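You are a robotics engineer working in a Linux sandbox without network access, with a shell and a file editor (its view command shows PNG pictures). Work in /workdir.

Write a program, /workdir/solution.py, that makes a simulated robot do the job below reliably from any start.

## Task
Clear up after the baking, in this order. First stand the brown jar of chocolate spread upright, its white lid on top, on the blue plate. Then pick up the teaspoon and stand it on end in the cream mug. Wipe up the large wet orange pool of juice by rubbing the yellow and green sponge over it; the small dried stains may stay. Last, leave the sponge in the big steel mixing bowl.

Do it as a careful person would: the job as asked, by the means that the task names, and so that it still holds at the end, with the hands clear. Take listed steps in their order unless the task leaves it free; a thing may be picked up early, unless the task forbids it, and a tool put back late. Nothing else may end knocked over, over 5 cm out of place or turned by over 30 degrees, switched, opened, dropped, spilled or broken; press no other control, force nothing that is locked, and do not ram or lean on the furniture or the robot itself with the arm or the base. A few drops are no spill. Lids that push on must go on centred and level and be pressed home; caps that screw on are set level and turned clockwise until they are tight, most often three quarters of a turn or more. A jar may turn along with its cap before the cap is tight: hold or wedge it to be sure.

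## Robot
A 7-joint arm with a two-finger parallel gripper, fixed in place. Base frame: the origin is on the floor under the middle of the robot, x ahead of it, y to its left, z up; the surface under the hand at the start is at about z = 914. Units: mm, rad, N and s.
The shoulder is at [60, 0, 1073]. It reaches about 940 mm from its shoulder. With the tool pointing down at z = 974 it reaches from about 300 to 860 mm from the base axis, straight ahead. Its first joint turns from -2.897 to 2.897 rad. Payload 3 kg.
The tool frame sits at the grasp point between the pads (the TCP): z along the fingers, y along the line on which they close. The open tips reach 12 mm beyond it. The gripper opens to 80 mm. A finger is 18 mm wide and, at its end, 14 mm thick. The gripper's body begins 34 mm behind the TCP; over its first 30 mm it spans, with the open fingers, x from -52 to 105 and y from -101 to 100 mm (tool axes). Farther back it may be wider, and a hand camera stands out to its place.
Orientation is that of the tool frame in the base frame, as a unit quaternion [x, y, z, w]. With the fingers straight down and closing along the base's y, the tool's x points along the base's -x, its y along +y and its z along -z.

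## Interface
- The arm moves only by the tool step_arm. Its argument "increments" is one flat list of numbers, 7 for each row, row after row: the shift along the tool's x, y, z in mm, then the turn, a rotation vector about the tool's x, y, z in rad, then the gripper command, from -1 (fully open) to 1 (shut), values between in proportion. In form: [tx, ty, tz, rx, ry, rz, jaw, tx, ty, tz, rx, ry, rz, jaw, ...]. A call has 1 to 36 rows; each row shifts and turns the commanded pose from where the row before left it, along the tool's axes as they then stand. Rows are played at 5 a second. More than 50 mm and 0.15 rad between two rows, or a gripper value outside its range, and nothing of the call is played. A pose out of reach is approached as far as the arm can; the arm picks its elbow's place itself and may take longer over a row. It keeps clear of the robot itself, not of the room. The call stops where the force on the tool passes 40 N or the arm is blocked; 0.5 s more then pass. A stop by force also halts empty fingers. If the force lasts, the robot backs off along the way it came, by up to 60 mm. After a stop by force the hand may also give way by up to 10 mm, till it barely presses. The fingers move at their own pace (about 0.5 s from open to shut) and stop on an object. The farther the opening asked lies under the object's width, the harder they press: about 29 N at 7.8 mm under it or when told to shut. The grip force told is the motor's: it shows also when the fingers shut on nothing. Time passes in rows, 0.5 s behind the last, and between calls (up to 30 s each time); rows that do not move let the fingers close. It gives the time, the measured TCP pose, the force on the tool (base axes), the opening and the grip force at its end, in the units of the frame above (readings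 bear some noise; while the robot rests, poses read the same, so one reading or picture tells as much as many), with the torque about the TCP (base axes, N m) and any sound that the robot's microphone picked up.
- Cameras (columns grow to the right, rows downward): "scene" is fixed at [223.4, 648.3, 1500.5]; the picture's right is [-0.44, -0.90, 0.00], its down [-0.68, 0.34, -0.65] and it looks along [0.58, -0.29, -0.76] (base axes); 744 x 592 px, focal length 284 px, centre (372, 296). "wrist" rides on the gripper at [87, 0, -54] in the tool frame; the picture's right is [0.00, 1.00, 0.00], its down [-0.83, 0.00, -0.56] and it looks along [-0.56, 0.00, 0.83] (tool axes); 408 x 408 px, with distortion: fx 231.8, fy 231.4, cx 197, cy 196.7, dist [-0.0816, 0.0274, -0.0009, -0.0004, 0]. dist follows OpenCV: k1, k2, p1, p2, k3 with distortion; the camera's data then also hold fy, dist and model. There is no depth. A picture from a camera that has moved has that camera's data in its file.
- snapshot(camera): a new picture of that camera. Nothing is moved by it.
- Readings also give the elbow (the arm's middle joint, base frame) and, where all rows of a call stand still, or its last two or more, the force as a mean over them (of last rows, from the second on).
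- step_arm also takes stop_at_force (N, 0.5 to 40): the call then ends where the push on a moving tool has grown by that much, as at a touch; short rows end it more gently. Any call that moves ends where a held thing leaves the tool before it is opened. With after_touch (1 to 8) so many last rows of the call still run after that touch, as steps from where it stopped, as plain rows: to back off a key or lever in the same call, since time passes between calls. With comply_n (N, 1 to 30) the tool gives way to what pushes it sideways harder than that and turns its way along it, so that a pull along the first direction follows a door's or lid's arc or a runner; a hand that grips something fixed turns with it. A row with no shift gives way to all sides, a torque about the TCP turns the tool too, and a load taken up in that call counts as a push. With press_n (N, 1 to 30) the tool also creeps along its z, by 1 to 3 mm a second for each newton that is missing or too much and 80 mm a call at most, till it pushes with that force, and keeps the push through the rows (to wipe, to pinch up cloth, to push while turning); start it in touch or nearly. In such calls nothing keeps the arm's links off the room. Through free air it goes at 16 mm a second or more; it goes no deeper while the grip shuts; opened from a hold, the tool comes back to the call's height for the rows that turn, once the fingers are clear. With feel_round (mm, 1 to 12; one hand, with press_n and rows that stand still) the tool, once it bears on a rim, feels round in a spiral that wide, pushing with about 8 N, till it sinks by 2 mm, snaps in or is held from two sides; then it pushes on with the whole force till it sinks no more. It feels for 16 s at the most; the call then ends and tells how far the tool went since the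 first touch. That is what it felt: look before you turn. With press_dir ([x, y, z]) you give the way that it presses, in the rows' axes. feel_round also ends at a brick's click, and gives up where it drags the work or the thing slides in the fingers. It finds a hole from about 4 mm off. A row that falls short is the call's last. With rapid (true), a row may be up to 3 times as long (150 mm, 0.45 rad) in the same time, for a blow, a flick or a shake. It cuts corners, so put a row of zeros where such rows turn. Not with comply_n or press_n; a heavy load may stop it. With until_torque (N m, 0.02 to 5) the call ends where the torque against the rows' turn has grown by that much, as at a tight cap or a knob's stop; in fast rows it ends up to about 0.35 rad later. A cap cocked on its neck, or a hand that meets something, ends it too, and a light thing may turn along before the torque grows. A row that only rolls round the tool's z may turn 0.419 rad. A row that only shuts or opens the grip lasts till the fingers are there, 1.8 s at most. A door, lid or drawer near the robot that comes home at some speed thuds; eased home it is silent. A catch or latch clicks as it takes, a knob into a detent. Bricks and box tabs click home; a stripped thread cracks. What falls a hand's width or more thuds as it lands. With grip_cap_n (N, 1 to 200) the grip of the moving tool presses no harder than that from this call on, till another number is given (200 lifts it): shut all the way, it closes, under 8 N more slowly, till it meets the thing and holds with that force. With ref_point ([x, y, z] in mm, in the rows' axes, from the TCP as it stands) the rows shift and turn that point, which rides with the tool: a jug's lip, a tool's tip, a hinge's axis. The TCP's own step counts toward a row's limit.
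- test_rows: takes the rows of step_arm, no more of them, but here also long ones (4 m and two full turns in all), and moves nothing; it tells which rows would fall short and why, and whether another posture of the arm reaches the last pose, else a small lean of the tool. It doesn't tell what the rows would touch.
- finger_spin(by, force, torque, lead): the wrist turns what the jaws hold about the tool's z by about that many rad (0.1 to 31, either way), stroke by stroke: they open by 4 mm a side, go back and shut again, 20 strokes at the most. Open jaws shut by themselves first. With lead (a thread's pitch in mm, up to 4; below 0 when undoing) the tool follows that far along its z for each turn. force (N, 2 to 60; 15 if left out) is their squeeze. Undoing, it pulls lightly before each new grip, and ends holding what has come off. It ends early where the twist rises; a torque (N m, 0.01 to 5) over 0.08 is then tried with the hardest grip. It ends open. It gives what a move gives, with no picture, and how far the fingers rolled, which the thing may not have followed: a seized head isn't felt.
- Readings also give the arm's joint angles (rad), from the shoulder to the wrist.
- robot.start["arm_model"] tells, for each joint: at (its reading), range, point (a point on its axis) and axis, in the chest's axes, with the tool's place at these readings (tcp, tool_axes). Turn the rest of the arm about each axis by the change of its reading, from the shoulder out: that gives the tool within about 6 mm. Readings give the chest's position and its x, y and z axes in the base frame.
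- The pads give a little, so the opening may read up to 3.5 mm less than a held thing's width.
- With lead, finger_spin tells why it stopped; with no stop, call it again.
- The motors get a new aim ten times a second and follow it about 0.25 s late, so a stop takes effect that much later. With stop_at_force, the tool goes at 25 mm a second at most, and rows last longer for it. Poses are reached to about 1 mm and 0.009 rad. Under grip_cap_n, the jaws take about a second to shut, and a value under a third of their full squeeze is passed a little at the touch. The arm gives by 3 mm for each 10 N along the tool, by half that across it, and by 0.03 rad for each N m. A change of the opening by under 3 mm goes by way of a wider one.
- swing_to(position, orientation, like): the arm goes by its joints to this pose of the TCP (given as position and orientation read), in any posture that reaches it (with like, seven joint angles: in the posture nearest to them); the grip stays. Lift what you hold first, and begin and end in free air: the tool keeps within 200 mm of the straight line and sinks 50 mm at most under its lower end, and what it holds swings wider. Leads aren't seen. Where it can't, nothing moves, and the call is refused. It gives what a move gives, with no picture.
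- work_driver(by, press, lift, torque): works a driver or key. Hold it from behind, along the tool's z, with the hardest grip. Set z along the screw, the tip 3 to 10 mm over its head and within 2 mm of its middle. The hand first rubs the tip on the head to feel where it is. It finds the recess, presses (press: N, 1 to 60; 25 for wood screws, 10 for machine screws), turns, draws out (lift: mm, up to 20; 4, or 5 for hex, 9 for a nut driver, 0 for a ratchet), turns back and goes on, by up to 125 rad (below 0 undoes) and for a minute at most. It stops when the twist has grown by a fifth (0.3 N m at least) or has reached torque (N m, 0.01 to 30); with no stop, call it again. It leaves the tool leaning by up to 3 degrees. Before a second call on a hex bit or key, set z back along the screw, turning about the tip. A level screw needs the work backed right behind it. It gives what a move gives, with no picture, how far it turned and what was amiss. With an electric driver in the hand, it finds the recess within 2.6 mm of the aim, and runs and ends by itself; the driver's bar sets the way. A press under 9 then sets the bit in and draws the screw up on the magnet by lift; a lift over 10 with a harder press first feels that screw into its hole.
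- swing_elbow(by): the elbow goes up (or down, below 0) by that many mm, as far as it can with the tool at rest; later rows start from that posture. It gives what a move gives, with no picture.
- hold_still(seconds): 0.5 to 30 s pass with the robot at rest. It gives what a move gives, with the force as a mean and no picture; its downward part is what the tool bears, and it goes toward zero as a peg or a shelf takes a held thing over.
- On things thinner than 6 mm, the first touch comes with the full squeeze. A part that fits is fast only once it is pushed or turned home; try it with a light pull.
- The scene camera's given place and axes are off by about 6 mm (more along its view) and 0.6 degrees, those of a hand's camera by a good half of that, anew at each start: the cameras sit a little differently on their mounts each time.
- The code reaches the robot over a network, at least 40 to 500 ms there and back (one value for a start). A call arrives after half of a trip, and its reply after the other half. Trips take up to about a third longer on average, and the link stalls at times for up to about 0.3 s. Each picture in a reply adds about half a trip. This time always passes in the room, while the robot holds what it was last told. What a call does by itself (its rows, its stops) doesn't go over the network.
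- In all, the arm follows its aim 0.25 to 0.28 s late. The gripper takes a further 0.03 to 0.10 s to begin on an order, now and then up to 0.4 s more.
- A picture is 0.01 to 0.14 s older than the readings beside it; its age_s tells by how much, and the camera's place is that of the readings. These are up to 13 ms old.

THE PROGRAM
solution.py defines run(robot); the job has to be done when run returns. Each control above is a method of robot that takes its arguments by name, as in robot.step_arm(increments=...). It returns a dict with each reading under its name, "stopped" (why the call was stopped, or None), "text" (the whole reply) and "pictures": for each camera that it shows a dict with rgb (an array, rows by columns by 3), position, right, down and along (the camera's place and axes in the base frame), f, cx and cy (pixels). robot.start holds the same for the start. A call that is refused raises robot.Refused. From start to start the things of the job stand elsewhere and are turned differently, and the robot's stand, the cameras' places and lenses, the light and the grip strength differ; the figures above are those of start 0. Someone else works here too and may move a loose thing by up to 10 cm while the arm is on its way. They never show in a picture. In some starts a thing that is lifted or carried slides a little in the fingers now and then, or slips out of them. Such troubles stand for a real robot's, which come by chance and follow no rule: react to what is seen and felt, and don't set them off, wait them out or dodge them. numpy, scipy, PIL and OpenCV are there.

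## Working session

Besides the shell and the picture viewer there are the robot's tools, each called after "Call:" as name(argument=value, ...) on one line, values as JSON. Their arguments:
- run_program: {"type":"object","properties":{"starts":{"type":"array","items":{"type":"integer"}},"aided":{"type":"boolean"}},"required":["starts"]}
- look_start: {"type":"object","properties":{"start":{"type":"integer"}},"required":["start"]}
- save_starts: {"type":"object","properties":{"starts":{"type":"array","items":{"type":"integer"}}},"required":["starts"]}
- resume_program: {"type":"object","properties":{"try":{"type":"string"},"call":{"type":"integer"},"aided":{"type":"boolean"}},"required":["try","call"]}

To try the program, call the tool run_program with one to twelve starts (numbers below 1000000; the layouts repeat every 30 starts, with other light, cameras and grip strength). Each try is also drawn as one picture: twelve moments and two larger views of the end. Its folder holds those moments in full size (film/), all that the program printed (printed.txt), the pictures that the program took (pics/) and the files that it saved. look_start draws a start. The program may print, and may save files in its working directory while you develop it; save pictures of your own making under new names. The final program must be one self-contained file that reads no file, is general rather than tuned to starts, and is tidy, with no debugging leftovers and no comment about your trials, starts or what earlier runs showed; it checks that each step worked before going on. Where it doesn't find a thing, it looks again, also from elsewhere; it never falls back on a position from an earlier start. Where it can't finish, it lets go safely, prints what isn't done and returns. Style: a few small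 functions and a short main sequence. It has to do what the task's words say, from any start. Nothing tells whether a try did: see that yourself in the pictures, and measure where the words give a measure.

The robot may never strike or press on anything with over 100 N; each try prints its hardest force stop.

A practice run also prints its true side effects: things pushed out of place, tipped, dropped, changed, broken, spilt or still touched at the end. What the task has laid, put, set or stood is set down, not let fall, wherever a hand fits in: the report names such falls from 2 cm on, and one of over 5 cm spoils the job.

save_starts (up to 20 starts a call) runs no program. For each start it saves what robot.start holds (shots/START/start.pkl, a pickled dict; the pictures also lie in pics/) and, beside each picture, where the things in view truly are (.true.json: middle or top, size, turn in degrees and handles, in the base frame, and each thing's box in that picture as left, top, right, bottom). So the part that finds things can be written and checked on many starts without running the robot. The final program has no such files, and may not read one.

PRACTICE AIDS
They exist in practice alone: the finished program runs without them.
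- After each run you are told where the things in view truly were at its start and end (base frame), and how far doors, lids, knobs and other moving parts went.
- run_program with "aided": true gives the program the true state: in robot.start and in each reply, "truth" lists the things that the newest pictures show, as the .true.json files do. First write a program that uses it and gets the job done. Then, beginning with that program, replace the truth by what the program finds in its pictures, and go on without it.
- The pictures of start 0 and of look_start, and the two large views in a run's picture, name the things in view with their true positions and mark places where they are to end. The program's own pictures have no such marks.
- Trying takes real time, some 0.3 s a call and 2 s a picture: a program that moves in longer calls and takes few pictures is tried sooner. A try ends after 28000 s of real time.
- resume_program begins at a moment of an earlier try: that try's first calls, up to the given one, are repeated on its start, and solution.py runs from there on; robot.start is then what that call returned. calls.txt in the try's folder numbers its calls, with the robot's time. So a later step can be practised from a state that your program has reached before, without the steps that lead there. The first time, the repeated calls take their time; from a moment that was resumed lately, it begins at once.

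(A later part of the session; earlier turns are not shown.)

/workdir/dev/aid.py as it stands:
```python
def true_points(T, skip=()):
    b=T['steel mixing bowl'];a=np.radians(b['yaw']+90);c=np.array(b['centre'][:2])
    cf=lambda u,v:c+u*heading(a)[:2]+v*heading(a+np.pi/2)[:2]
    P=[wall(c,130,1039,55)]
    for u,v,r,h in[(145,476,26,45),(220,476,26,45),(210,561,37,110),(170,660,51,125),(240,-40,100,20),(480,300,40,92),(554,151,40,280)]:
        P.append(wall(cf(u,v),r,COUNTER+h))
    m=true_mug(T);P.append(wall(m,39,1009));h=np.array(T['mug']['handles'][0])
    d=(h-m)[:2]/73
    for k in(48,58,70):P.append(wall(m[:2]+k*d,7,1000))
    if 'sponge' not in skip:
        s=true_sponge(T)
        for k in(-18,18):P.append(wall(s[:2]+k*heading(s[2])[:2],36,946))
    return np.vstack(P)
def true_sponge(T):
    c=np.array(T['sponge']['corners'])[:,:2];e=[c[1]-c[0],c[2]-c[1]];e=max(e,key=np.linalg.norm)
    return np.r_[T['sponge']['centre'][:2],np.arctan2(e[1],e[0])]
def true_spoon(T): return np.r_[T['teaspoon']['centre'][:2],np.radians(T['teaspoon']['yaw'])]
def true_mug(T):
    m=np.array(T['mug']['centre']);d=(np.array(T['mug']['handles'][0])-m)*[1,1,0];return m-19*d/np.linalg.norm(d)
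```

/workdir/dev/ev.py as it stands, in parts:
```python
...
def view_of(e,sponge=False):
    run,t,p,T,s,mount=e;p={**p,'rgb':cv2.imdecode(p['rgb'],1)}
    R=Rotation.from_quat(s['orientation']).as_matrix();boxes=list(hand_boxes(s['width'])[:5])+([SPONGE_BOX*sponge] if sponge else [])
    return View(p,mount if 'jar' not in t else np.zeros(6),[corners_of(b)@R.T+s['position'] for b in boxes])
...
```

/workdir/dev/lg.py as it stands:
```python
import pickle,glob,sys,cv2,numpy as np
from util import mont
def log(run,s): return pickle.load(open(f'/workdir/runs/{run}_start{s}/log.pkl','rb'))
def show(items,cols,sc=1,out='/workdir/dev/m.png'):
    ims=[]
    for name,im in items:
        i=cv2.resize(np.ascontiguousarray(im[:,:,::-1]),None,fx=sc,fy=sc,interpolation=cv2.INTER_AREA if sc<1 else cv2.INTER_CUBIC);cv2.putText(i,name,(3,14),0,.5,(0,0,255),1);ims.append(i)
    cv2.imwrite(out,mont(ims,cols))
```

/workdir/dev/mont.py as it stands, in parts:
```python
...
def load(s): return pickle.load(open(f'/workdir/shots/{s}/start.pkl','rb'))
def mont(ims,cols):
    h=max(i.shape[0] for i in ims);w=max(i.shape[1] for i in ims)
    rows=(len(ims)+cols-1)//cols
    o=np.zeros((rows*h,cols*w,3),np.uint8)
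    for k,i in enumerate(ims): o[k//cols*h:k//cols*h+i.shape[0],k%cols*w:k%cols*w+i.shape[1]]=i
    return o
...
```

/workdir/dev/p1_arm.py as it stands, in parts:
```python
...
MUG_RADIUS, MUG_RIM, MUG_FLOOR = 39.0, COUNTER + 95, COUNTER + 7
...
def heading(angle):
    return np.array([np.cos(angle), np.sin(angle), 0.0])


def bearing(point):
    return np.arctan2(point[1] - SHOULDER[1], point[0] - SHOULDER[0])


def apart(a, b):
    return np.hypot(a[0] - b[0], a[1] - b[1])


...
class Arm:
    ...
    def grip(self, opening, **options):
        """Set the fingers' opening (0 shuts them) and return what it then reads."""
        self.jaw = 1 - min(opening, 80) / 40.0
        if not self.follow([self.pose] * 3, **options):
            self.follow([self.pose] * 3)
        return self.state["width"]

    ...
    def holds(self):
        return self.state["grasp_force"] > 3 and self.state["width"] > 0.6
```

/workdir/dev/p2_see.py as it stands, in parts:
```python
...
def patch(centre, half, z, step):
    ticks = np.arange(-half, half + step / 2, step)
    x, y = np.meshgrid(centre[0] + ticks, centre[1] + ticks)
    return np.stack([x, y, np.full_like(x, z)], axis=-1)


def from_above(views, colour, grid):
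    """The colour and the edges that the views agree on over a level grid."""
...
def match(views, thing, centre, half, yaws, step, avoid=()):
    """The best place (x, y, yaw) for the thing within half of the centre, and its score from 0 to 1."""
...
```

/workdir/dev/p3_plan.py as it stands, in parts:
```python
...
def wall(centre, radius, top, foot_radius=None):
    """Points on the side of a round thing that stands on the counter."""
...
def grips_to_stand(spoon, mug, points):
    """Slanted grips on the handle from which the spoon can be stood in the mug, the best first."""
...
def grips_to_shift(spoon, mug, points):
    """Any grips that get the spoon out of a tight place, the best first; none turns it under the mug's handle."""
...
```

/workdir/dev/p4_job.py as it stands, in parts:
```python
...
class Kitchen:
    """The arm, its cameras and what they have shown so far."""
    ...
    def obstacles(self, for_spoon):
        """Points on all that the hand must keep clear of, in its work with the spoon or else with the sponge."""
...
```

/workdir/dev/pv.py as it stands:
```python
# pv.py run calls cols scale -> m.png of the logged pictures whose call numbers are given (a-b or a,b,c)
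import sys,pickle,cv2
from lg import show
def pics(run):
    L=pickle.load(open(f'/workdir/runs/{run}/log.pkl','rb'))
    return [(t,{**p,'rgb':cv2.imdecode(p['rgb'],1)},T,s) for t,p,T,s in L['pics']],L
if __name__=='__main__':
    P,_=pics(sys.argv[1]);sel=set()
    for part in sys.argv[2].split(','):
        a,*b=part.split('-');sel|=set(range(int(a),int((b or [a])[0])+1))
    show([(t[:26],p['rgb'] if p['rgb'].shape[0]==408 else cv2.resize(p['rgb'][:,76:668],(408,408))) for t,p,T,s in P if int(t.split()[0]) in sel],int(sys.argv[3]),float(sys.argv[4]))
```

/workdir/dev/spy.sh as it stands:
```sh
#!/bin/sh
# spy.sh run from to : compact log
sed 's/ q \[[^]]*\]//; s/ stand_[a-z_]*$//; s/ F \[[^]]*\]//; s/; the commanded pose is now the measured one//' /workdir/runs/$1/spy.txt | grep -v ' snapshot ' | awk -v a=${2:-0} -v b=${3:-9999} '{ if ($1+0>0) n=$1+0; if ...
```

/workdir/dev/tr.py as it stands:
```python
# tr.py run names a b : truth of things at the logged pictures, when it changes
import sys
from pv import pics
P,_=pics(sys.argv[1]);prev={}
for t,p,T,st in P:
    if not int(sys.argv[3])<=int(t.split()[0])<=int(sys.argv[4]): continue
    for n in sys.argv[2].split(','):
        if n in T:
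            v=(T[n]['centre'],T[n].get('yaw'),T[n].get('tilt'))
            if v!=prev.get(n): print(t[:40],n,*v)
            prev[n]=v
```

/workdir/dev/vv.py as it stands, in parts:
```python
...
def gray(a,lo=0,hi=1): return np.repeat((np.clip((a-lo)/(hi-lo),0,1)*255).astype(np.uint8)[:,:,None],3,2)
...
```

```bash
cd /workdir && sh dev/spy.sh 024_start325 55 135 | cut -c1-150
```

```text
55 step_ 106.8 [649, -82, 1038] w 35.9 0.0 @ move back_out let_go
56 step_ 110.9 [417, -135, 1240] w 35.9 0.1 @ move travel sweep guesses find grip_spoon
58 step_ 113.7 [554, -162, 1229] w 35.9 0.0 @ move travel sweep guesses find grip_spoon
60 step_ 116.4 [506, -61, 1266] w 35.9 0.1 @ move travel sweep guesses find grip_spoon
62 step_ 119.0 [581, 22, 1230] w 35.9 0.1 @ move travel sweep guesses find grip_spoon
64 step_ 121.8 [437, 28, 1239] w 35.9 0.0 @ move travel sweep guesses find grip_spoon
   # locate spoon n=5 [532.83 -53.67   3.33] score 0.67 err 3
66 step_ 126.2 [530, -55, 1216] w 35.9 0.1 @ move travel find grip_spoon
   # locate spoon n=1 [532.83 -53.67   3.33] score 0.72 err 3
   # locate sponge n=1 [627.5   48.5    2.57] score 0.93 err 2
   # grips_to_stand 0 
   # grips_to_shift 18 (array([577.03, -45.24, 927.  ,   3.33,   0.  ]), 15, 36.0)
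68 step_ 129.4 [533, -52, 1214] w 35.9 0.0 @ grip reach_for grip_spoon
69 step_ 132.2 [579, -49, 1034] w 35.9 0.0 @ move travel reach_for grip_spoon
   # locate spoon n=1 [537.83 -56.67   3.39] score 0.59 err 9
71 step_ 135.4 [581, -45, 1008] w 35.9 0.0 @ feel reach_for grip_spoon
72 step_ 137.6 [581, -46, 978] w 35.9 0.2 @ feel reach_for grip_spoon
73 step_ 139.7 [582, -48, 953] w 35.9 0.1 @ feel reach_for grip_spoon
   # match spoon off [-1.5 -1.5] score 0.43
75 step_ 142.4 [583, -48, 932] w 35.9 0.2 @ feel touch_down grip_spoon
76 step_ 144.3 [581, -47, 926] w 35.9 0.1 TOUCH @ feel touch_down grip_spoon
77 step_ 145.9 [582, -47, 926] w 25.9 0.1 @ grip grip_spoon
78 step_ 147.8 [582, -48, 926] w 15.7 0.0 @ grip grip_spoon
79 step_ 149.3 [581, -48, 927] w 8.2 20.9 @ grip grip_spoon
80 step_ 151.7 [583, -48, 1037] w 8.2 21.5 @ move back_out lift grip_spoon
   # way_to_lay_spoon [684.96 -95.96 927.     5.34   0.  ]
81 step_ 154.7 [566, -49, 1201] w 8.2 21.7 @ move travel shift_spoon
82 swing 158.7 [568, -47, 1199] w 8.2 20.9 @ swing travel shift_spoon
83 step_ 162.1 [684, -95, 1036] w 8.2 21.1 @ move travel shift_spoon
84 step_ 164.3 [684, -96, 1008] w 8.2 20.6 @ feel shift_spoon
85 step_ 166.5 [686, -96, 977] w 8.1 20.6 @ feel shift_spoon
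86 step_ 168.5 [684, -97, 953] w 8.1 21.0 @ feel shift_spoon
87 step_ 170.6 [685, -96, 932] w 8.1 21.3 @ feel touch_down shift_spoon
88 step_ 172.5 [686, -96, 926] w 8.1 20.7 TOUCH @ feel touch_down shift_spoon
89 step_ 173.7 [684, -97, 929] w 8.1 21.0 @ move release shift_spoon
90 step_ 175.5 [685, -96, 928] w 36.0 0.1 @ grip release shift_spoon
91 step_ 177.7 [685, -94, 1038] w 36.0 0.1 @ move back_out shift_spoon
92 step_ 180.7 [564, -78, 1199] w 36.0 0.0 @ move travel find grip_spoon
93 swing 185.0 [564, -78, 1199] w 36.0 0.1 @ swing travel find grip_spoon
94 step_ 186.8 [646, -120, 1168] w 36.0 0.0 @ move travel find grip_spoon
   # locate spoon n=1 [ 716.43 -138.85    5.34] score 0.78 err 2
   # locate sponge n=1 [630.    50.     2.57] score 0.71 err 3
   # grips_to_stand 6 (array([ 691.77, -104.86,  929.93,    5.34,    0.55]), 35, 36.0)
96 step_ 190.3 [647, -119, 1169] w 36.0 0.0 @ grip reach_for grip_spoon
97 step_ 192.3 [559, -100, 1199] w 36.0 0.1 @ move travel reach_for grip_spoon
98 swing 196.7 [560, -101, 1199] w 36.0 0.1 @ swing travel reach_for grip_spoon
99 step_ 200.1 [691, -105, 1038] w 36.0 0.1 @ move travel reach_for grip_spoon
   # locate spoon n=1 [ 718.93 -138.85    5.33] score 0.59 err 3
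101 step_ 203.5 [694, -104, 1011] w 36.0 0.0 @ feel reach_for grip_spoon
102 step_ 205.7 [693, -106, 980] w 36.0 0.1 @ feel reach_for grip_spoon
103 step_ 207.8 [696, -105, 955] w 36.0 0.1 @ feel reach_for grip_spoon
   # match spoon off [4.5 4.5] score 0.46
105 step_ 210.5 [694, -105, 933] w 36.0 0.0 @ feel touch_down grip_spoon
106 step_ 212.8 [694, -105, 929] w 36.0 0.1 TOUCH @ feel touch_down grip_spoon
107 step_ 214.4 [694, -105, 929] w 26.1 0.0 @ grip grip_spoon
108 step_ 216.1 [694, -104, 929] w 16.5 0.7 @ grip grip_spoon
109 step_ 217.4 [693, -104, 929] w 7.4 21.4 stopped in row 2: the force on the tool passed its limit at 40 N (the readings are from after the stop); t
110 step_ 223.8 [694, -104, 929] w 7.9 2.8 @ grip grip_spoon
111 step_ 226.2 [693, -105, 1042] w 8.0 3.0 @ move back_out lift grip_spoon
112 step_ 229.2 [562, -82, 1200] w 8.0 2.6 @ move travel find lower_spoon
113 swing 233.6 [563, -84, 1199] w 8.0 3.0 @ swing travel find lower_spoon
114 step_ 235.9 [723, 8, 1171] w 7.9 2.7 @ move travel find lower_spoon
   # locate mug n=1 [ 866.93 -109.85    0.  ] score 0.62 err 2
   # fit_held_spoon side 0 tip [13.53  3.89 94.98] was [90.81  0.   66.16] true [ -5.27  -0.59 120.94] score 0.48
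   # spoon_stands merit -50.0 [ 862.67 -113.2  1016.87    3.01   -0.18]
   # TROUBLE there is no room to stand the spoon in the mug
116 step_ 238.4 [722, 9, 1173] w 30.3 0.1 heard: thud @ grip release let_go
117 step_ 240.2 [710, -88, 1190] w 30.3 0.0 @ move travel find spoon_in_mug
   # locate mug n=1 [ 869.93 -111.35    0.  ] score 0.63 err 4
119 step_ 242.6 [722, 11, 1172] w 30.3 0.1 @ move travel find spoon_in_mug
   # locate mug n=1 [ 867.43 -109.85    0.  ] score 0.63 err 2
   # handle_score score 0.19
121 step_ 246.4 [430, -76, 1240] w 30.3 0.1 @ move travel sweep guesses find grip_spoon
123 step_ 249.1 [573, -87, 1229] w 30.3 0.1 @ move travel sweep guesses find grip_spoon
125 step_ 251.9 [510, 8, 1268] w 30.3 0.0 @ move travel sweep guesses find grip_spoon
127 step_ 254.4 [570, 96, 1231] w 30.3 0.0 @ move travel sweep guesses find grip_spoon
129 step_ 257.1 [429, 91, 1237] w 30.3 0.2 @ move travel sweep guesses find grip_spoon
   # locate spoon n=5 [ 707.93 -213.04    3.17] score 0.35 err 222
131 step_ 261.5 [431, -75, 1239] w 30.3 0.0 @ move travel sweep guesses find grip_spoon
133 step_ 264.2 [575, -86, 1230] w 30.3 0.0 @ move travel sweep guesses find grip_spoon
135 step_ 266.9 [508, 6, 1266] w 30.3 0.0 @ move travel sweep guesses find grip_spoon
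```

```bash
cd /workdir && sh dev/spy.sh 024_start328 76 92| cut -c1-150; echo; sh dev/spy.sh 024_start331 68 100| cut -c1-150
```

```text
76 step_ 148.3 [126, 506, 1198] w 35.9 0.0 @ move travel reach_for grip_spoon
77 swing 152.9 [125, 506, 1199] w 35.9 0.2 @ swing travel reach_for grip_spoon
78 step_ 155.9 [99, 486, 1041] w 35.9 0.1 @ move travel reach_for grip_spoon
   # locate spoon n=1 [121.22 519.83   0.94] score 0.71 err 6
80 step_ 159.1 [98, 486, 1010] w 35.9 0.0 @ feel reach_for grip_spoon
81 step_ 161.1 [98, 485, 979] w 35.9 0.1 @ feel reach_for grip_spoon
82 step_ 163.1 [98, 485, 955] w 35.9 0.1 @ feel reach_for grip_spoon
   # match spoon off [0. 0.] score 0.66
84 step_ 165.6 [98, 486, 933] w 35.9 0.0 @ feel touch_down grip_spoon
85 step_ 167.6 [97, 485, 929] w 35.9 0.1 stopped in row 5: the force on the tool passed its limit at 40 N (the readings are from after the stop); the 
86 step_ 169.3 [97, 485, 929] w 25.8 0.1 @ grip grip_spoon
87 step_ 171.1 [97, 485, 929] w 16.0 0.1 @ grip grip_spoon
88 step_ 172.8 [97, 485, 930] w 7.0 34.7 @ grip grip_spoon
89 step_ 175.2 [98, 485, 1040] w 6.6 35.1 @ move back_out lift grip_spoon
90 step_ 177.9 [99, 509, 1198] w 6.6 35.2 @ move travel find lower_spoon
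91 swing 182.6 [99, 509, 1199] w 6.6 35.3 @ swing travel find lower_spoon
92 step_ 185.0 [308, 563, 1214] w 6.6 34.9 @ move travel find lower_spoon
   # locate mug n=1 [432.72 569.33   0.  ] score 0.62 err 4
   # fit_held_spoon side 0 tip [90.05  3.87 70.97] was [90.81  0.   66.16] true [93.11  5.24 65.53] score 0.58
   # spoon_stands merit 12.0 [ 430.79  559.31 1035.27    4.13   -0.99]

68 step_ 115.3 [476, 352, 1214] w 40.0 0.1 @ grip reach_for grip_spoon
69 step_ 116.7 [452, 329, 1198] w 40.0 0.0 @ move travel reach_for grip_spoon
70 swing 121.9 [449, 329, 1200] w 40.0 0.0 @ swing travel reach_for grip_spoon
71 step_ 125.2 [566, 367, 1038] w 40.0 0.1 @ move travel reach_for grip_spoon
   # locate spoon n=1 [487.22 354.32   3.53] score 0.59 err 13
73 step_ 128.1 [580, 371, 1010] w 40.0 0.1 @ feel reach_for grip_spoon
74 step_ 130.4 [555, 369, 979] w 40.0 0.0 @ feel reach_for grip_spoon
75 step_ 132.8 [530, 370, 954] w 40.0 0.0 @ feel reach_for grip_spoon
   # match spoon off [6.  4.5] score 0.44
77 step_ 134.9 [530, 369, 933] w 40.0 0.1 @ feel touch_down grip_spoon
78 step_ 136.9 [529, 370, 928] w 40.0 0.0 TOUCH @ feel touch_down grip_spoon
79 step_ 138.2 [529, 370, 928] w 30.3 0.0 @ grip grip_spoon
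80 step_ 139.8 [528, 371, 928] w 19.9 0.0 @ grip grip_spoon
81 step_ 141.3 [530, 371, 930] w 2.0 36.8 @ grip grip_spoon
82 step_ 143.7 [579, 369, 1038] w 2.0 36.8 @ move back_out lift grip_spoon
   # way_to_lay_spoon [128.55 540.44 929.12   2.96  -0.3 ]
83 step_ 147.1 [476, 295, 1198] w 2.0 37.1 @ move travel shift_spoon
84 swing 154.5 [475, 296, 1199] w 2.0 36.9 @ swing travel shift_spoon
85 step_ 159.9 [128, 540, 1039] w 1.9 36.8 @ move travel shift_spoon
86 step_ 161.8 [129, 541, 1008] w 1.8 37.6 @ feel shift_spoon
87 step_ 163.8 [129, 540, 980] w 1.8 37.5 @ feel shift_spoon
88 step_ 165.7 [128, 541, 955] w 1.8 36.4 @ feel shift_spoon
89 step_ 167.5 [129, 540, 934] w 1.8 36.9 @ feel touch_down shift_spoon
90 step_ 168.9 [129, 541, 931] w 1.8 37.1 TOUCH @ feel touch_down shift_spoon
91 step_ 169.9 [129, 541, 933] w 1.8 36.9 @ move release shift_spoon
92 step_ 171.4 [129, 541, 933] w 35.9 0.0 @ grip release shift_spoon
93 step_ 173.4 [128, 541, 1038] w 35.9 0.1 @ move back_out shift_spoon
94 step_ 175.8 [124, 506, 1200] w 35.9 0.1 @ move travel find grip_spoon
95 swing 178.8 [124, 506, 1199] w 35.9 0.1 @ swing travel find grip_spoon
96 step_ 180.1 [172, 534, 1215] w 35.9 0.2 @ move travel find grip_spoon
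   # locate spoon n=1 [187.83 547.4   -0.03] score 0.80 err 3
   # locate sponge n=1 [378.  566.    1.1] score 0.92 err 0
   # grips_to_stand 6 (array([145.85, 548.66, 929.93,   6.25,   0.55]), 66, 36.0)
98 step_ 183.0 [172, 534, 1215] w 35.9 0.2 @ grip reach_for grip_spoon
99 step_ 184.4 [165, 499, 1197] w 35.9 0.0 @ move travel reach_for grip_spoon
100 swing 187.6 [165, 498, 1199] w 35.9 0.0 @ swing travel reach_for grip_spoon
```

```bash
cd /workdir && sh dev/spy.sh 024_start331 36 72| cut -c1-150; grep -E "^(7[0-9]|8[0-5]) step" runs/024_start331/spy.txt | cut -c1-110; cd dev; python3 pv.py 024_start331 67,72,76,97 4 0.8
```

```text
37 step_ 62.6 [348, 347, 1268] w 80.1 0.1 @ move travel sweep survey
39 step_ 64.6 [315, 452, 1230] w 80.1 0.1 @ move travel sweep survey
41 step_ 66.9 [234, 340, 1239] w 80.1 0.0 @ move travel sweep survey
   # locate spoon n=5 [423.83 388.9    3.43] score 0.69 err 2
   # locate mug n=5 [556.83 524.4    0.  ] score 0.64 err 1
   # locate pool n=5 [274.83 375.9    0.  ] score 0.72 
43 step_ 72.5 [486, 450, 1207] w 80.1 0.0 @ move travel find survey
   # locate mug n=1 [556.83 526.9    0.  ] score 0.78 err 2
45 step_ 75.8 [424, 390, 1211] w 80.1 0.1 @ move travel find grip_spoon
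   # locate spoon n=1 [422.33 388.9    3.43] score 0.75 err 1
   # locate sponge n=1 [379.  563.    1.1] score 0.92 err 3
   # grips_to_stand 0 
   # grips_to_shift 26 (array([449.17, 396.86, 929.12,   4.13,   0.3 ]), 21, 50.699999999999996)
47 step_ 79.7 [424, 389, 1214] w 50.9 0.0 @ grip reach_for grip_spoon
48 step_ 82.9 [448, 395, 1040] w 50.9 0.0 @ move travel reach_for grip_spoon
   # locate spoon n=1 [420.83 388.9    3.43] score 0.75 err 2
50 step_ 85.7 [449, 398, 1010] w 50.9 0.1 @ feel reach_for grip_spoon
51 step_ 87.7 [448, 397, 979] w 50.9 0.1 @ feel reach_for grip_spoon
52 step_ 89.5 [448, 397, 953] w 50.9 0.0 @ feel reach_for grip_spoon
   # match spoon off [-6.  -1.5] score 0.05
   # TROUBLE the spoon is no longer under the hand
54 step_ 91.2 [448, 398, 954] w 50.9 0.1 @ grip release let_go
55 step_ 93.0 [448, 397, 1038] w 50.9 0.1 @ move back_out let_go
56 step_ 97.1 [378, 207, 1239] w 50.9 0.1 @ move travel sweep guesses find grip_spoon
58 step_ 100.0 [485, 301, 1231] w 50.9 0.1 @ move travel sweep guesses find grip_spoon
60 step_ 102.2 [372, 321, 1270] w 50.9 0.1 @ move travel sweep guesses find grip_spoon
62 step_ 104.1 [350, 431, 1230] w 50.9 0.0 @ move travel sweep guesses find grip_spoon
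64 step_ 106.3 [260, 323, 1238] w 50.9 0.0 @ move travel sweep guesses find grip_spoon
   # locate spoon n=5 [476.22 351.82   3.5 ] score 0.63 err 3
66 step_ 110.8 [477, 352, 1214] w 50.9 0.0 @ move travel find grip_spoon
   # locate spoon n=1 [474.72 351.82   3.5 ] score 0.73 err 1
   # locate sponge n=1 [379.  563.    1.1] score 0.92 err 3
   # grips_to_stand 0 
   # grips_to_shift 9 (array([516.86, 367.6 , 929.12,   6.99,  -0.3 ]), 10, 39.675)
68 step_ 115.3 [476, 352, 1214] w 40.0 0.1 @ grip reach_for grip_spoon
69 step_ 116.7 [452, 329, 1198] w 40.0 0.0 @ move travel reach_for grip_spoon
70 swing 121.9 [449, 329, 1200] w 40.0 0.0 @ swing travel reach_for grip_spoon
71 step_ 125.2 [566, 367, 1038] w 40.0 0.1 @ move travel reach_for grip_spoon
   # locate spoon n=1 [487.22 354.32   3.53] score 0.59 err 13
71 step_ 125.2 [566, 367, 1038] F [0.7, -0.9, 0.3] w 40.0 0.1 q [0.6, 0.5, -0.0, 1.5, -0.0, 1.5, -3.2] @ move 
73 step_ 128.1 [580, 371, 1010] F [-0.1, -0.4, 1.1] w 40.0 0.1 q [0.6, 0.5, 0.0, 1.4, -0.0, 1.5, -3.2] @ feel 
74 step_ 130.4 [555, 369, 979] F [0.5, 0.0, -0.9] w 40.0 0.0 q [0.6, 0.5, 0.0, 1.6, -0.0, 1.4, -3.2] @ feel re
75 step_ 132.8 [530, 370, 954] F [-0.2, 0.0, -1.0] w 40.0 0.0 q [0.7, 0.4, -0.0, 1.7, -0.0, 1.3, -3.2] @ feel 
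77 step_ 134.9 [530, 369, 933] F [0.1, 0.6, -0.5] w 40.0 0.1 q [0.7, 0.5, -0.0, 1.7, -0.0, 1.2, -3.2] @ feel t
78 step_ 136.9 [529, 370, 928] F [1.3, 0.4, 0.5] w 40.0 0.0 q [0.7, 0.5, -0.0, 1.7, -0.0, 1.2, -3.2] TOUCH @ f
79 step_ 138.2 [529, 370, 928] F [-1.1, 0.0, 0.8] w 30.3 0.0 q [0.7, 0.5, -0.0, 1.7, -0.0, 1.2, -3.2] @ grip g
80 step_ 139.8 [528, 371, 928] F [0.4, 0.5, 0.0] w 19.9 0.0 q [0.7, 0.5, -0.0, 1.7, -0.0, 1.2, -3.2] @ grip gr
81 step_ 141.3 [530, 371, 930] F [0.3, 0.0, 4.8] w 2.0 36.8 q [0.7, 0.5, -0.0, 1.7, -0.0, 1.2, -3.2] @ grip gr
82 step_ 143.7 [579, 369, 1038] F [-0.2, 1.0, -0.8] w 2.0 36.8 q [0.6, 0.5, 0.0, 1.4, -0.0, 1.5, -3.2] @ move 
83 step_ 147.1 [476, 295, 1198] F [0.2, 0.3, 0.0] w 2.0 37.1 q [0.6, -0.2, 0.0, 1.9, 0.0, 1.4, -3.2] @ move tr
85 step_ 159.9 [128, 540, 1039] F [0.3, -0.4, -0.6] w 1.9 36.8 q [1.0, 0.1, 0.6, 2.1, -0.4, 1.1, 1.9] @ move t
```

View /workdir/dev/m.png

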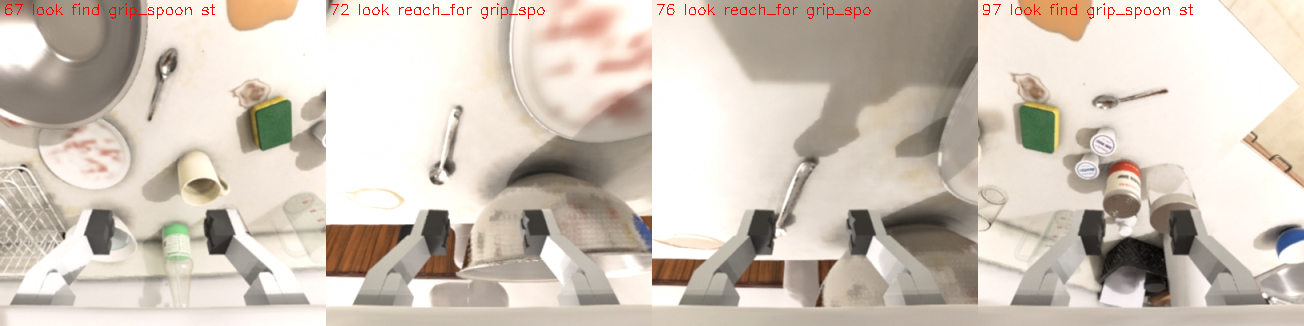

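```bash
cd /workdir && grep -n "TROUBLE" -B14 -A12 runs/024_start329/spy.txt | sed 's/ q \[[^]]*\]//' | cut -c1-170; sh dev/spy.sh 024_start325 135 165 | cut -c1-130 | grep "#"
```

```text
125-98 step_ 155.2 [463, 391, 1191] F [0.6, -0.5, 0.2] w 35.7 0.1 @ move travel find grip_spoon stand_spoon_in_mug
126-99 snapshot wrist  @ look find grip_spoon stand_spoon_in_mug
127-   # locate spoon n=1 [468.85 391.57   5.53] score 0.77 err 5
128-   # locate sponge n=1 [148.5 513.    0. ] score 0.00 err 1
129-   # grips_to_stand 6 (array([438.21, 420.29, 929.93,   5.53,   0.55]), 13, 36.0)
130-100 step_ 157.7 [463, 392, 1190] F [0.2, 0.4, 0.8] w 35.7 0.1 @ grip reach_for grip_spoon stand_spoon_in_mug
131-101 step_ 159.1 [426, 355, 1198] F [-0.4, 1.2, 1.1] w 35.7 0.0 @ move travel reach_for grip_spoon stand_spoon_in_mug
132-102 swing 162.1 [426, 355, 1199] F [0.4, 0.1, 0.3] w 35.7 0.1 @ swing travel reach_for grip_spoon stand_spoon_in_mug
133-103 step_ 165.4 [439, 420, 1040] F [-0.6, 0.0, -0.3] w 35.7 0.1 @ move travel reach_for grip_spoon stand_spoon_in_mug
134-104 snapshot wrist  @ look reach_for grip_spoon stand_spoon_in_mug
135-   # locate spoon n=1 [467.85 394.07   5.53] score 0.68 err 4
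136-105 step_ 168.1 [438, 423, 1010] F [-0.2, 0.3, -0.1] w 35.7 0.0 @ feel reach_for grip_spoon stand_spoon_in_mug
137-106 step_ 170.0 [437, 423, 979] F [-0.3, -0.7, 0.4] w 35.7 0.1 @ feel reach_for grip_spoon stand_spoon_in_mug
138-107 step_ 172.0 [438, 423, 958] F [-0.1, -0.7, 0.4] w 35.7 0.0 TOUCH @ feel reach_for grip_spoon stand_spoon_in_mug
139:   # TROUBLE the hand met something over the spoon
140-108 step_ 173.3 [438, 423, 958] F [0.1, 0.7, 0.2] w 35.7 0.0 @ grip release let_go
141-109 step_ 175.0 [436, 422, 1040] F [0.6, 0.3, 0.5] w 35.7 0.1 @ move back_out let_go
142-110 step_ 177.8 [399, 381, 1199] F [-0.2, -0.4, -0.8] w 35.7 0.0 @ move travel sweep guesses find grip_spoon
143-111 swing 180.7 [400, 380, 1199] F [-0.2, 1.1, -0.7] w 35.7 0.1 @ swing travel sweep guesses find grip_spoon
144-112 step_ 182.6 [370, 221, 1238] F [-0.8, -0.1, 0.7] w 35.7 0.0 @ move travel sweep guesses find grip_spoon
145-113 snapshot wrist  @ look sweep guesses find grip_spoon stand_spoon_in_mug
146-114 step_ 184.5 [470, 320, 1229] F [0.8, -0.4, 1.1] w 35.7 0.0 @ move travel sweep guesses find grip_spoon
147-115 snapshot wrist  @ look sweep guesses find grip_spoon stand_spoon_in_mug
148-116 step_ 186.2 [360, 335, 1268] F [-0.1, -0.4, -0.7] w 35.7 0.1 @ move travel sweep guesses find grip_spoon
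149-117 snapshot wrist  @ look sweep guesses find grip_spoon stand_spoon_in_mug
150-118 step_ 187.9 [329, 444, 1230] F [0.3, 0.1, 0.5] w 35.7 0.0 @ move travel sweep guesses find grip_spoon
151-119 snapshot wrist  @ look sweep guesses find grip_spoon stand_spoon_in_mug
   # locate spoon n=5 [ 704.45 -215.7     3.17] score 0.35 err 224
   # locate spoon n=5 [654.92  -2.63   0.63] score 0.45 err 5
   # locate spoon n=1 [657.42  -0.13   0.64] score 0.51 err 5
   # locate sponge n=1 [625.    51.     2.46] score 0.92 err 2
   # grips_to_stand 0 
   # grips_to_shift 72 (array([612.5 , -33.58, 927.  ,   3.78,   0.  ]), 15, 36.0)
   # locate spoon n=1 [653.92  -2.63   0.67] score 0.62 err 5
   # match spoon off [-6.  -1.5] score 0.40
   # way_to_lay_spoon [678.49 -87.06 927.     2.2    0.  ]
```

```bash
cd /workdir && grep "#" runs/024_start329/spy.txt | sed -n 18,60p | cut -c1-130; cd dev; python3 tr.py 024_start329 "mug" 0 200 | cut -c1-200;  python3 pv.py 024_start329 99,104 2 1.2
```

```text
   # locate mug n=5 [534.35 543.57   0.  ] score 0.48 err 3
   # locate pool n=5 [226.85 352.07   0.  ] score 0.58 
   # locate mug n=1 [533.35 545.07   0.  ] score 0.59 err 2
   # locate spoon n=1 [306.85 495.57   3.63] score 0.76 err 3
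   # locate sponge n=1 [148.5  513.     0.27] score 0.93 err 1
   # grips_to_stand 0 
   # grips_to_shift 30 (array([331.58, 508.7 , 929.12,   6.77,   0.3 ]), 14, 36.0)
   # locate spoon n=1 [304.35 495.57   3.63] score 0.74 err 1
   # match spoon off [6.  1.5] score 0.50
   # way_to_lay_spoon [444.77 412.58 929.12   2.37   0.3 ]
   # locate spoon n=1 [468.85 391.57   5.53] score 0.77 err 5
   # locate sponge n=1 [148.5 513.    0. ] score 0.00 err 1
   # grips_to_stand 6 (array([438.21, 420.29, 929.93,   5.53,   0.55]), 13, 36.0)
   # locate spoon n=1 [467.85 394.07   5.53] score 0.68 err 4
   # TROUBLE the hand met something over the spoon
   # locate spoon n=5 [466.07 390.06   5.53] score 0.66 err 4
   # locate spoon n=1 [467.57 392.56   5.53] score 0.76 err 4
   # locate sponge n=1 [148.5 513.    0. ] score 0.00 err 1
   # grips_to_stand 6 (array([436.93, 421.28, 929.93,   5.53,   0.55]), 13, 36.0)
   # locate spoon n=1 [467.57 395.06   5.53] score 0.67 err 4
   # match spoon off [1.5 1.5] score 0.50
   # locate mug n=1 [533.35 543.57   0.  ] score 0.62 err 3
   # fit_held_spoon side 0 tip [79.55  2.11 77.3 ] was [79.88  0.   79.02] true [81.36  2.55 76.55] score 0.58
   # spoon_stands merit 9.4 [ 529.05  535.4  1031.56    4.     -0.88]
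   # fit_held_spoon side 0 tip [78.2   0.53 78.93] was [79.55  2.11 77.3 ] true [82.39  2.08 75.04] score 0.60
   # match mug off [-1.5  7.5] score 0.57
   # locate mug n=1 [533.35 546.07   0.  ] score 0.63 err 1
   # locate mug n=1 [533.35 544.57   0.  ] score 0.69 err 2
   # handle_score score 0.43
   # locate pool n=1 [227.85 351.07   0.  ] score 0.74 
   # wet_spots area 7616
   # locate sponge n=1 [148.5  512.     0.27] score 0.93 err 0
   # sponge_grips 12 (array([148.5 , 512.  , 936.  ,   6.55,   0.  ]), 32)
   # locate sponge n=1 [148.5  512.     0.24] score 0.89 err 0
   # match sponge off [0. 0.] score 0.89
   # locate bowl n=1 [451. 141.   0.] score 0.45 err 2
   # match bowl off [2. 0.] score 0.41
   # locate sponge n=1 [451.   141.     0.33] score 0.85 err 1
1 guesses find stand_jar_on_plate mug [523.0, 530.0, 961.0] -120.0 0
113 look sweep guesses find grip_spoon s mug [523.0, 530.0, 961.0] -119.0 0
```

View /workdir/dev/m.png

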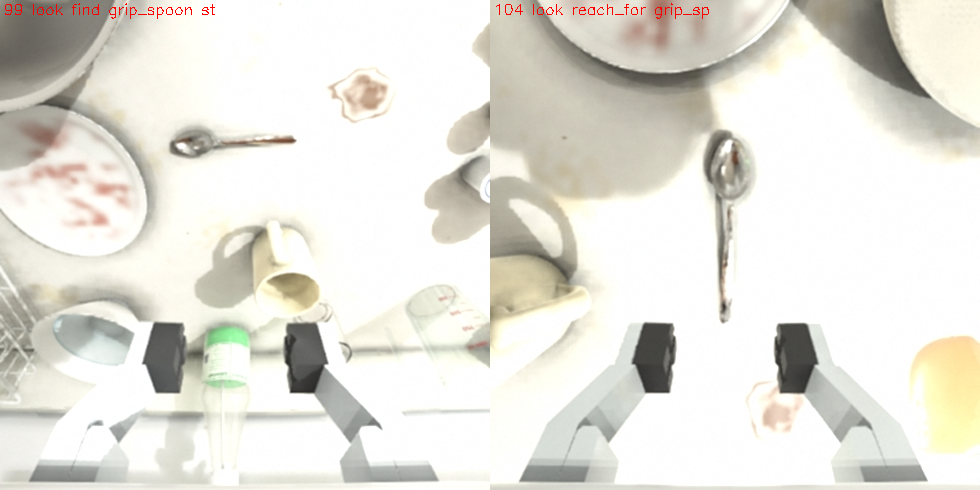

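```bash
cd /workdir/dev && cat vv.py; cat t42.py | head -40; cat ed1.py; ls ../runs | wc -l
```

```text
# dev helpers: load the parts, build views from logs
import sys,time,pickle
for part in ('p1_arm','p2_see','p3_plan','p4_job','aid'):
    try: exec(compile(open(f'/workdir/dev/{part}.py').read(),part,'exec'))
    except FileNotFoundError: pass
from lg import log,show
from util import load,truth,mont
np.set_printoptions(suppress=True,linewidth=200,precision=2)
RUNS=[('004',5),('005',1)]+[('006',s) for s in (32,33,34,36,37,38,39,40,41,42)]
def mk(p,st=None,mount=np.zeros(6)):
    if p['rgb'].shape[0]!=408 and 'dist' not in p or st is None: return View(p)
    if np.linalg.norm(p['position']-st['position'])>110: return View(p)
    R=Rotation.from_quat(st['orientation']).as_matrix()
    return View(p,mount,[corners_of(b)@R.T+st['position'] for b in hand_boxes(st['width'])[:5]])
def gray(a,lo=0,hi=1): return np.repeat((np.clip((a-lo)/(hi-lo),0,1)*255).astype(np.uint8)[:,:,None],3,2)
def poolc(T):
    b=T['steel mixing bowl'];return np.r_[(np.array(b['centre'])+290*heading(np.radians(b['yaw']+180)))[:2],914]
try: MOUNT=pickle.load(open('/workdir/dev/mounts.pkl','rb'))
except: pass
def views(r,s,*tags): return [(mk(p,st,MOUNT[s]),T,st,tag) for tag,p,T,st in log(r,s) if tag in tags]
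from ev import *
from pv import pics
def gain(e,level):
    run,t,p,T,s,mount=e;im=cv2.imdecode(p['rgb'],1).astype(np.float32);v=view_of(e);c=v.project(np.r_[tru('mug',T)[:2],914]).astype(int)
    loc=np.percentile(im[max(0,c[1]-60):c[1]+20,max(0,c[0]-70):c[0]+70].mean(axis=2),70)
    im=np.clip(np.clip(im*level/loc,0,255)+np.random.randn(*im.shape)*1.0,0,255).astype(np.uint8)
    return (run,t,{**p,'rgb':cv2.imencode('.png',im)[1]},T,s,mount)
E0=[e for e in S if 'jar' not in e[1] and 'sponge_in' not in e[1] and 'mug' in e[3] and ('lower_spoon' in e[1] or 'spoon_in_mug stand' in e[1] or 'find survey' in e[1])]
E0=[e for e in E0 if apart(target(view_of(e)),tru('mug',e[3]))<220]
L=pickle.load(open('/workdir/runs/016_start149/log.pkl','rb'))
E1=[('149',t,p,T,s,L['mount']) for t,p,T,s in L['pics'][:60] if 'dist' in p and 'sweep' in t]
def rep(name,E):
    r=[]
    for e in E:
        v=view_of(e);t=tru('mug',e[3]);px=v.project(np.r_[t[:2],1009])
        if not(40<px[0]<370 and 30<px[1]<300) or read(v.free,px[None,None]+np.array([[[0,0],[20,0],[-20,0],[0,20]]])).min()<1: continue
        p,a=locate([v],MUG,t,10);q,b=locate([v],MUG,t,75,[t]);w,c=locate([v],MUG,t,75);r.append((a,b*(apart(q,t)>30),apart(w,t),v.glare[:250].mean()))
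    r=np.array(r);print(name,len(r),'true',np.percentile(r[:,0],[0,5,25,50]),'false',np.percentile(r[:,1],[50,95,100]),'err',np.percentile(r[:,2],[50,90,100]),'glare %.2f'%r[:,3].mean())
if __name__=='__main__':
    rep('plain',E0);rep('149',E1)
    for l in (250,270,290,320): rep(l,[gain(e,l) for e in E0[::2]])
    for k in (0,5,10,15):
        vs=[view_of(e) for e in E1[k:k+5]];t=tru('mug',E1[k][3]);print(locate(vs,MUG,t,20),locate(vs,MUG,t,400,[t]),t)
import re
def sub(f,a,b,n=1):
    s=open(f).read();assert s.count(a)>=1,(f,a);assert n!=1 or s.count(a)==1,(f,a,s.count(a));open(f,'w').write(s.replace(a,b))
def func(f,name,new,indent=''):
    s=open(f).read()
    m=re.search(r'^%sdef %s\(.*?(?=^\n*(?:%s)(?:def |class |# ---|[A-Z_]+ = )|\Z)'%(indent,name,(indent+'|') if indent else ''),s,re.S|re.M);assert m,name
    old=m.group(0);tail=old[len(old.rstrip('\n')):]
    open(f,'w').write(s[:m.start()]+(new.strip('\n')+tail if new else '')+s[m.end():])
112
```

```bash
cd /workdir/dev && cat ev.py | head -30; cat > t43.py <<'E'
# collect survey views for mug handle evaluation
from ev import *
import glob,os
out=[]
for d in sorted(glob.glob('/workdir/runs/0[12][0-9]_start*')):
    if not os.path.exists(d+'/log.pkl') or d.split('/')[-1][:3]<'013': continue
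    L=pickle.load(open(d+'/log.pkl','rb'))
    if not isinstance(L,dict): continue
    E=[(d.split('/')[-1],t,p,T,s,L['mount']) for t,p,T,s in L['pics'] if 'survey' in t and 'dist' in p]
    sw=[e for e in E if t and 'sweep survey' in e[1]][:5]
    if len(sw)<5: continue
    after=[e for e in E if int(e[1].split()[0])>int(sw[-1][1].split()[0]) and 'sweep' not in e[1]]
    if not after or 'mug' not in after[0][3]: continue
    out.append((sw,after[0],L['clutter'],L['places']))
pickle.dump(out,open('hs.pkl','wb'));print(len(out))
E
python3 t43.py
```

```text
from vv import *
S=pickle.load(open('set.pkl','rb'))
def view_of(e,sponge=False):
    run,t,p,T,s,mount=e;p={**p,'rgb':cv2.imdecode(p['rgb'],1)}
    R=Rotation.from_quat(s['orientation']).as_matrix();boxes=list(hand_boxes(s['width'])[:5])+([SPONGE_BOX*sponge] if sponge else [])
    return View(p,mount if 'jar' not in t else np.zeros(6),[corners_of(b)@R.T+s['position'] for b in boxes])
def target(v):
    d=v.frame@[0,-0.3,1];return v.position+d*(COUNTER-v.position[2])/d[2]
def tru(name,T):
    try:
        return {'mug':true_mug,'spoon':true_spoon,'sponge':true_sponge,'pool':poolc,'bowl':lambda T:np.array(T['steel mixing bowl']['centre']),'jar':lambda T:np.array(T['lid']['centre']),'plate':lambda T:np.array(T['side plate']['centre'])}[name](T)
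    except KeyError: return None
def scan(thing,sel=lambda e:True,half=200,near=130,**k):
    good,bad=[],[]
    for i,e in enumerate(S):
        if not sel(e): continue
        t=tru(thing.name,e[3]);v=view_of(e,**k);c=target(v)
        if t is None: continue
        if apart(t,c)<near:
            p,sc=locate([v],thing,t,12);good.append((sc,i,apart(p,t)))
        p,sc=locate([v],thing,c,half,[t])
        if apart(p,t)>50: bad.append((sc,i,apart(p,t)))
    good.sort();bad.sort(reverse=True)
    f=lambda L:' '.join(f'{s:.2f}[{i} d{d:.0f}]' for s,i,d in L[:6])
    print(thing.name,'good',len(good),'med %.2f'%np.median([g[0] for g in good]),'p5 %.2f'%np.percentile([g[0] for g in good],5),f(good));print('   bad',len(bad),'p95 %.2f'%np.percentile([g[0] for g in bad],95),f(bad))
    return good,bad
def shot(thing,i,true=False,half=200,**k):
    e=S[i];v=view_of(e,**k);t=tru(thing.name,e[3]);p,sc=locate([v],thing,t,12) if true else locate([v],thing,target(v),half,[t])
    im=v.picture['rgb'].copy();cv2.polylines(im,[v.project(placed(thing.outline,p)+thing.z*UP).astype(np.int32)],True,(255,0,255),1)
    return f'{i} {e[0][9:]} {thing.name} {sc:.2f}',imTraceback (most recent call last):
  File "/workdir/dev/t43.py", line 10, in <module>
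    sw=[e for e in E if t and 'sweep survey' in e[1]][:5]
                        ^
NameError: name 't' is not defined
```

```bash
cd /workdir/dev && sed -i "s/if t and 'sweep/if 'sweep/" t43.py && python3 t43.py && cat > t44.py <<'E'
from ev import *
H=pickle.load(open('hs.pkl','rb'))
def hdir(T):
    m=T['mug'];d=np.array(m['handles'][0])-m['centre'];return np.arctan2(d[1],d[0]),m['handles'][0][2]
if __name__=='__main__':
    ims=[]
    for sw,e,cl,pl in H[::4][:18]:
        vs=[view_of(x) for x in sw+[e]];m=true_mug(e[3]);a,z=hdir(e[3])
        g=patch(m,100,992,1.5);c,ed=from_above(vs,cream,g);c1,_=from_above(vs[-1:],cream,g)
        im=np.hstack([gray(c),gray(np.abs(ed))]);p=(67+ 60*heading(a)[:2]/1.5).astype(int);cv2.circle(im,tuple(p),2,(255,0,0))
        n=np.sum(apart(cl.T,m+65*heading(a))<20)
        ims.append((f'{e[0][9:]} {n}',im))
    print(z);mont(ims,4) if False else None
    rows=[np.hstack([cv2.putText(i.copy(),t,(2,12),0,.4,(255,255,0)) for t,i in ims[k:k+4]]) for k in range(0,16,4)]
    cv2.imwrite('m.png',np.vstack(rows)[:,:,::-1])
E
python3 t44.py
```

```text
67
969.0
```

View /workdir/dev/m.png

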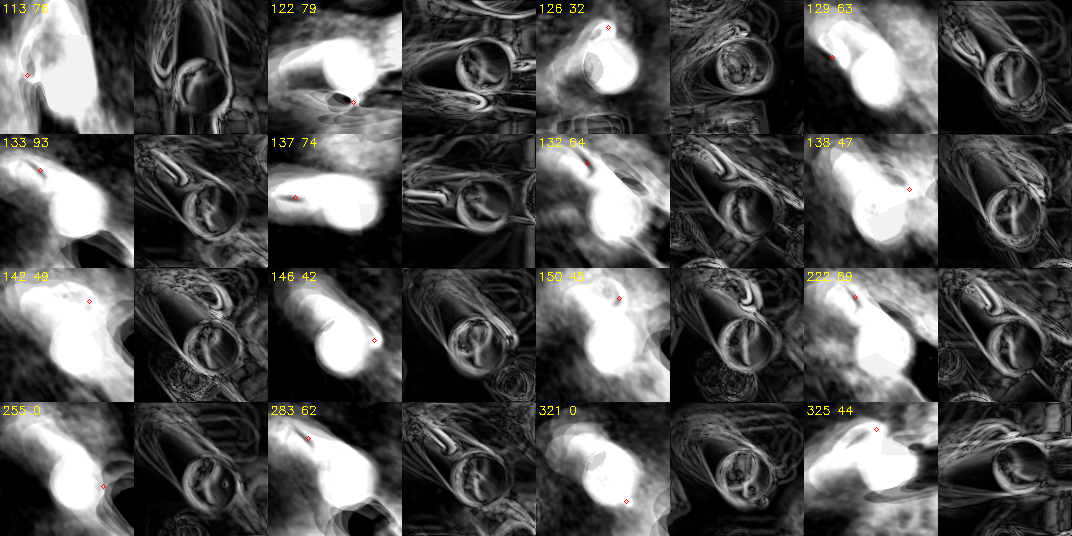

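```bash
cd /workdir/dev && cat > t45.py <<'E'
from t44 import *
for sw,e,cl,pl in H:
    m=true_mug(e[3]);a,z=hdir(e[3]);near=cl[apart(cl.T,m+65*heading(a))<20]
    rel=(a-bearing(m)+np.pi)%(2*np.pi)-np.pi
    if len(near)<25 or '329' in e[0] or near[:,2].max()<985: print(e[0],len(near),'rel %.1f'%rel,near[:,2].max() if len(near) else '', apart(near.T,m).max().round() if len(near) else '')
E
python3 t45.py
```

```text
013_start125 0 rel 0.0  
013_start126 32 rel -1.3 970.0 76.0
013_start127 0 rel -0.0  
014_start131 0 rel -0.5  
014_start134 9 rel 0.4 978.0 70.0
014_start135 0 rel -0.4  
014_start138 36 rel -1.3 954.0 78.0
014_start139 0 rel 2.7  
014_start140 0 rel -2.3  
015_start134 9 rel 0.4 978.0 70.0
015_start135 0 rel -0.4  
015_start138 47 rel -1.3 962.0 84.0
015_start140 0 rel -2.3  
016_start141 0 rel 0.1  
016_start148 0 rel -1.1  Traceback (most recent call last):
  File "/workdir/dev/t45.py", line 3, in <module>
    m=true_mug(e[3]);a,z=hdir(e[3]);near=cl[apart(cl.T,m+65*heading(a))<20]
                                                  ^^^^
AttributeError: 'NoneType' object has no attribute 'T'
```

```bash
cd /workdir/dev && cat > t46.py <<'E'
from t44 import *
class K: pass
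cnt=np.zeros(4,int);seen=set()
for sw,e,cl,pl in H:
    lay=int(e[0].split('start')[1])%30
    if cl is None or lay in seen or len(pl)<5: continue
    seen.add(lay)
    T=e[3];k=K();k.clutter=cl;k.places=dict(pl);k.places['sponge']=np.r_[true_sponge(T)[:2],true_sponge(T)[2]] if False else tru('sponge',T)
    sp=tru('spoon',T);m=pl['mug'];P=Kitchen.obstacles(k,True);Q=np.vstack([P,wall(m,MUG_RADIUS+30,MUG_RIM-15)])
    a,b=grips_to_stand(sp,m,P),grips_to_stand(sp,m,Q)
    c=d=None
    if not b: c,d=grips_to_shift(sp,m,P),grips_to_shift(sp,m,Q)
    f=lambda g:'-' if g is None else (f'{len(g)}/{g[0].room:.0f}' if g else '0')
    print(lay,'d %.0f'%apart(sp,m),f(a),f(b),f(c),f(d),end=' | ')
E
time python3 t46.py; grep -n "def true_sponge" -A3 aid.py
```

```text
23 d 171 0 0 15/32 13/17 | 29 d 235 0 0 73/15 70/15 | 0 d 232 6/23 3/19 - - | 1 d 191 0 0 12/14 24/20 | 2 d 333 0 0 30/37 30/37 | 3 d 260 0 0 22/18 22/18 | 4 d 161 2/13 0 30/13 36/19 | 5 d 300 6/52 6/52 - - | 6 d 133 0 0 18/21 5/19 | 7 d 153 0 0 30/19 27/13 | 8 d 197 5/31 5/22 - - | 9 d 203 0 0 16/14 16/14 | 10 d 179 0 0 36/7 24/5 | 11 d 355 0 0 81/15 81/15 | 12 d 333 0 0 27/16 27/16 | 13 d 158 2/14 0 17/16 2/12 | 14 d 262 0 0 29/29 29/29 | 15 d 164 0 0 23/11 42/19 | 16 d 304 0 0 26/22 26/22 | 17 d 280 1/14 1/14 - - | 18 d 175 0 0 26/29 20/23 | 19 d 126 3/21 3/21 - - | 20 d 336 0 0 30/41 30/41 | 21 d 192 6/38 6/38 - - | 22 d 199 0 0 22/15 22/15 | 24 d 193 2/13 0 26/59 19/39 | 25 d 250 0 0 28/15 28/15 | 26 d 153 0 0 21/16 19/16 | 27 d 110 1/15 0 46/18 15/11 | 28 d 138 0 0 26/21 39/14 | 14:def true_sponge(T):
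15-    c=np.array(T['sponge']['corners'])[:,:2];e=[c[1]-c[0],c[2]-c[1]];e=max(e,key=np.linalg.norm)
16-    return np.r_[T['sponge']['centre'][:2],np.arctan2(e[1],e[0])]
17-def true_spoon(T): return np.r_[T['teaspoon']['centre'][:2],np.radians(T['teaspoon']['yaw'])]
real	0m46.622s
user	0m46.005s
sys	0m0.188s
```

```bash
cd /workdir
mkdir -p dev/old/v4 && cp dev/p[1-4]_*.py dev/old/v4/ && diff <(cat dev/p1_arm.py dev/p2_see.py dev/p3_plan.py dev/p4_job.py dev/harness.py) solution.py && echo same; grep -n "109 \|110 " runs/024_start325/calls.txt | cut -c1-300; grep -c "passed its limit" runs/0[12]*/spy.txt | grep -v ":0"
```

```text
same
109:109 217.4 s step_arm
110:110 223.8 s step_arm
runs/010_start112/spy.txt:2
runs/010_start115/spy.txt:9
runs/010_start116/spy.txt:2
runs/024_start325/spy.txt:1
runs/024_start328/spy.txt:1
```

```bash
cd /workdir && python3 - <<'E'
import glob,re
for f in sorted(glob.glob('runs/0[12][0-9]_start*/spy.txt')):
    if f[5:8]<'013': continue
    L=[]
    for l in open(f):
        m=re.match(r'(\d+) \w+ [\d.]+ \[.*?\] F \[.*?\] w ([\d.]+) ([\d.]+) .*@ (.*)',l)
        if m and 1.5<float(m[3])<5.5 and 'jar' not in m[4]: L.append(f'{m[1]}:w{m[2]}/{m[3]}'+':'+m[4].split()[0])
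    if L: print(f[5:17],*L[:6])
E
```

```text
013_start113 138:w48.0/5.2:move
013_start119 125:w48.4/5.4:move
013_start120 104:w60.9/2.5:grip
013_start126 171:w60.8/2.5:grip
013_start127 174:w58.9/3.3:grip
013_start128 108:w61.0/2.6:grip
014_start133 136:w57.8/3.0:grip
014_start134 497:w42.5/5.4:move 732:w47.7/5.2:move
014_start137 104:w60.8/1.8:grip
014_start138 123:w45.5/4.9:move 725:w47.3/5.2:move
015_start132 152:w48.9/4.9:move
015_start139 102:w61.0/2.5:grip
016_start147 95:w49.5/5.1:move
016_start148 154:w60.7/2.8:grip
016_start150 101:w48.4/5.4:move
023_start149 126:w57.9/3.5:grip
023_start222 116:w60.8/1.8:grip
023_start226 122:w60.6/2.5:grip
023_start235 121:w49.6/5.0:move
023_start262 204:w61.2/2.5:grip
023_start275 92:w60.4/2.0:grip
024_start321 106:w57.9/3.5:grip
024_start322 131:w46.9/5.2:move
024_start323 186:w57.6/3.5:grip
024_start325 110:w7.9/2.8:grip 111:w8.0/3.0:move 112:w8.0/2.6:move 113:w8.0/3.0:swing 114:w7.9/2.7:move 232:w57.9/3.1:grip
024_start326 123:w48.1/5.4:move
024_start327 95:w47.3/5.4:move
024_start329 172:w48.3/5.1:move
```

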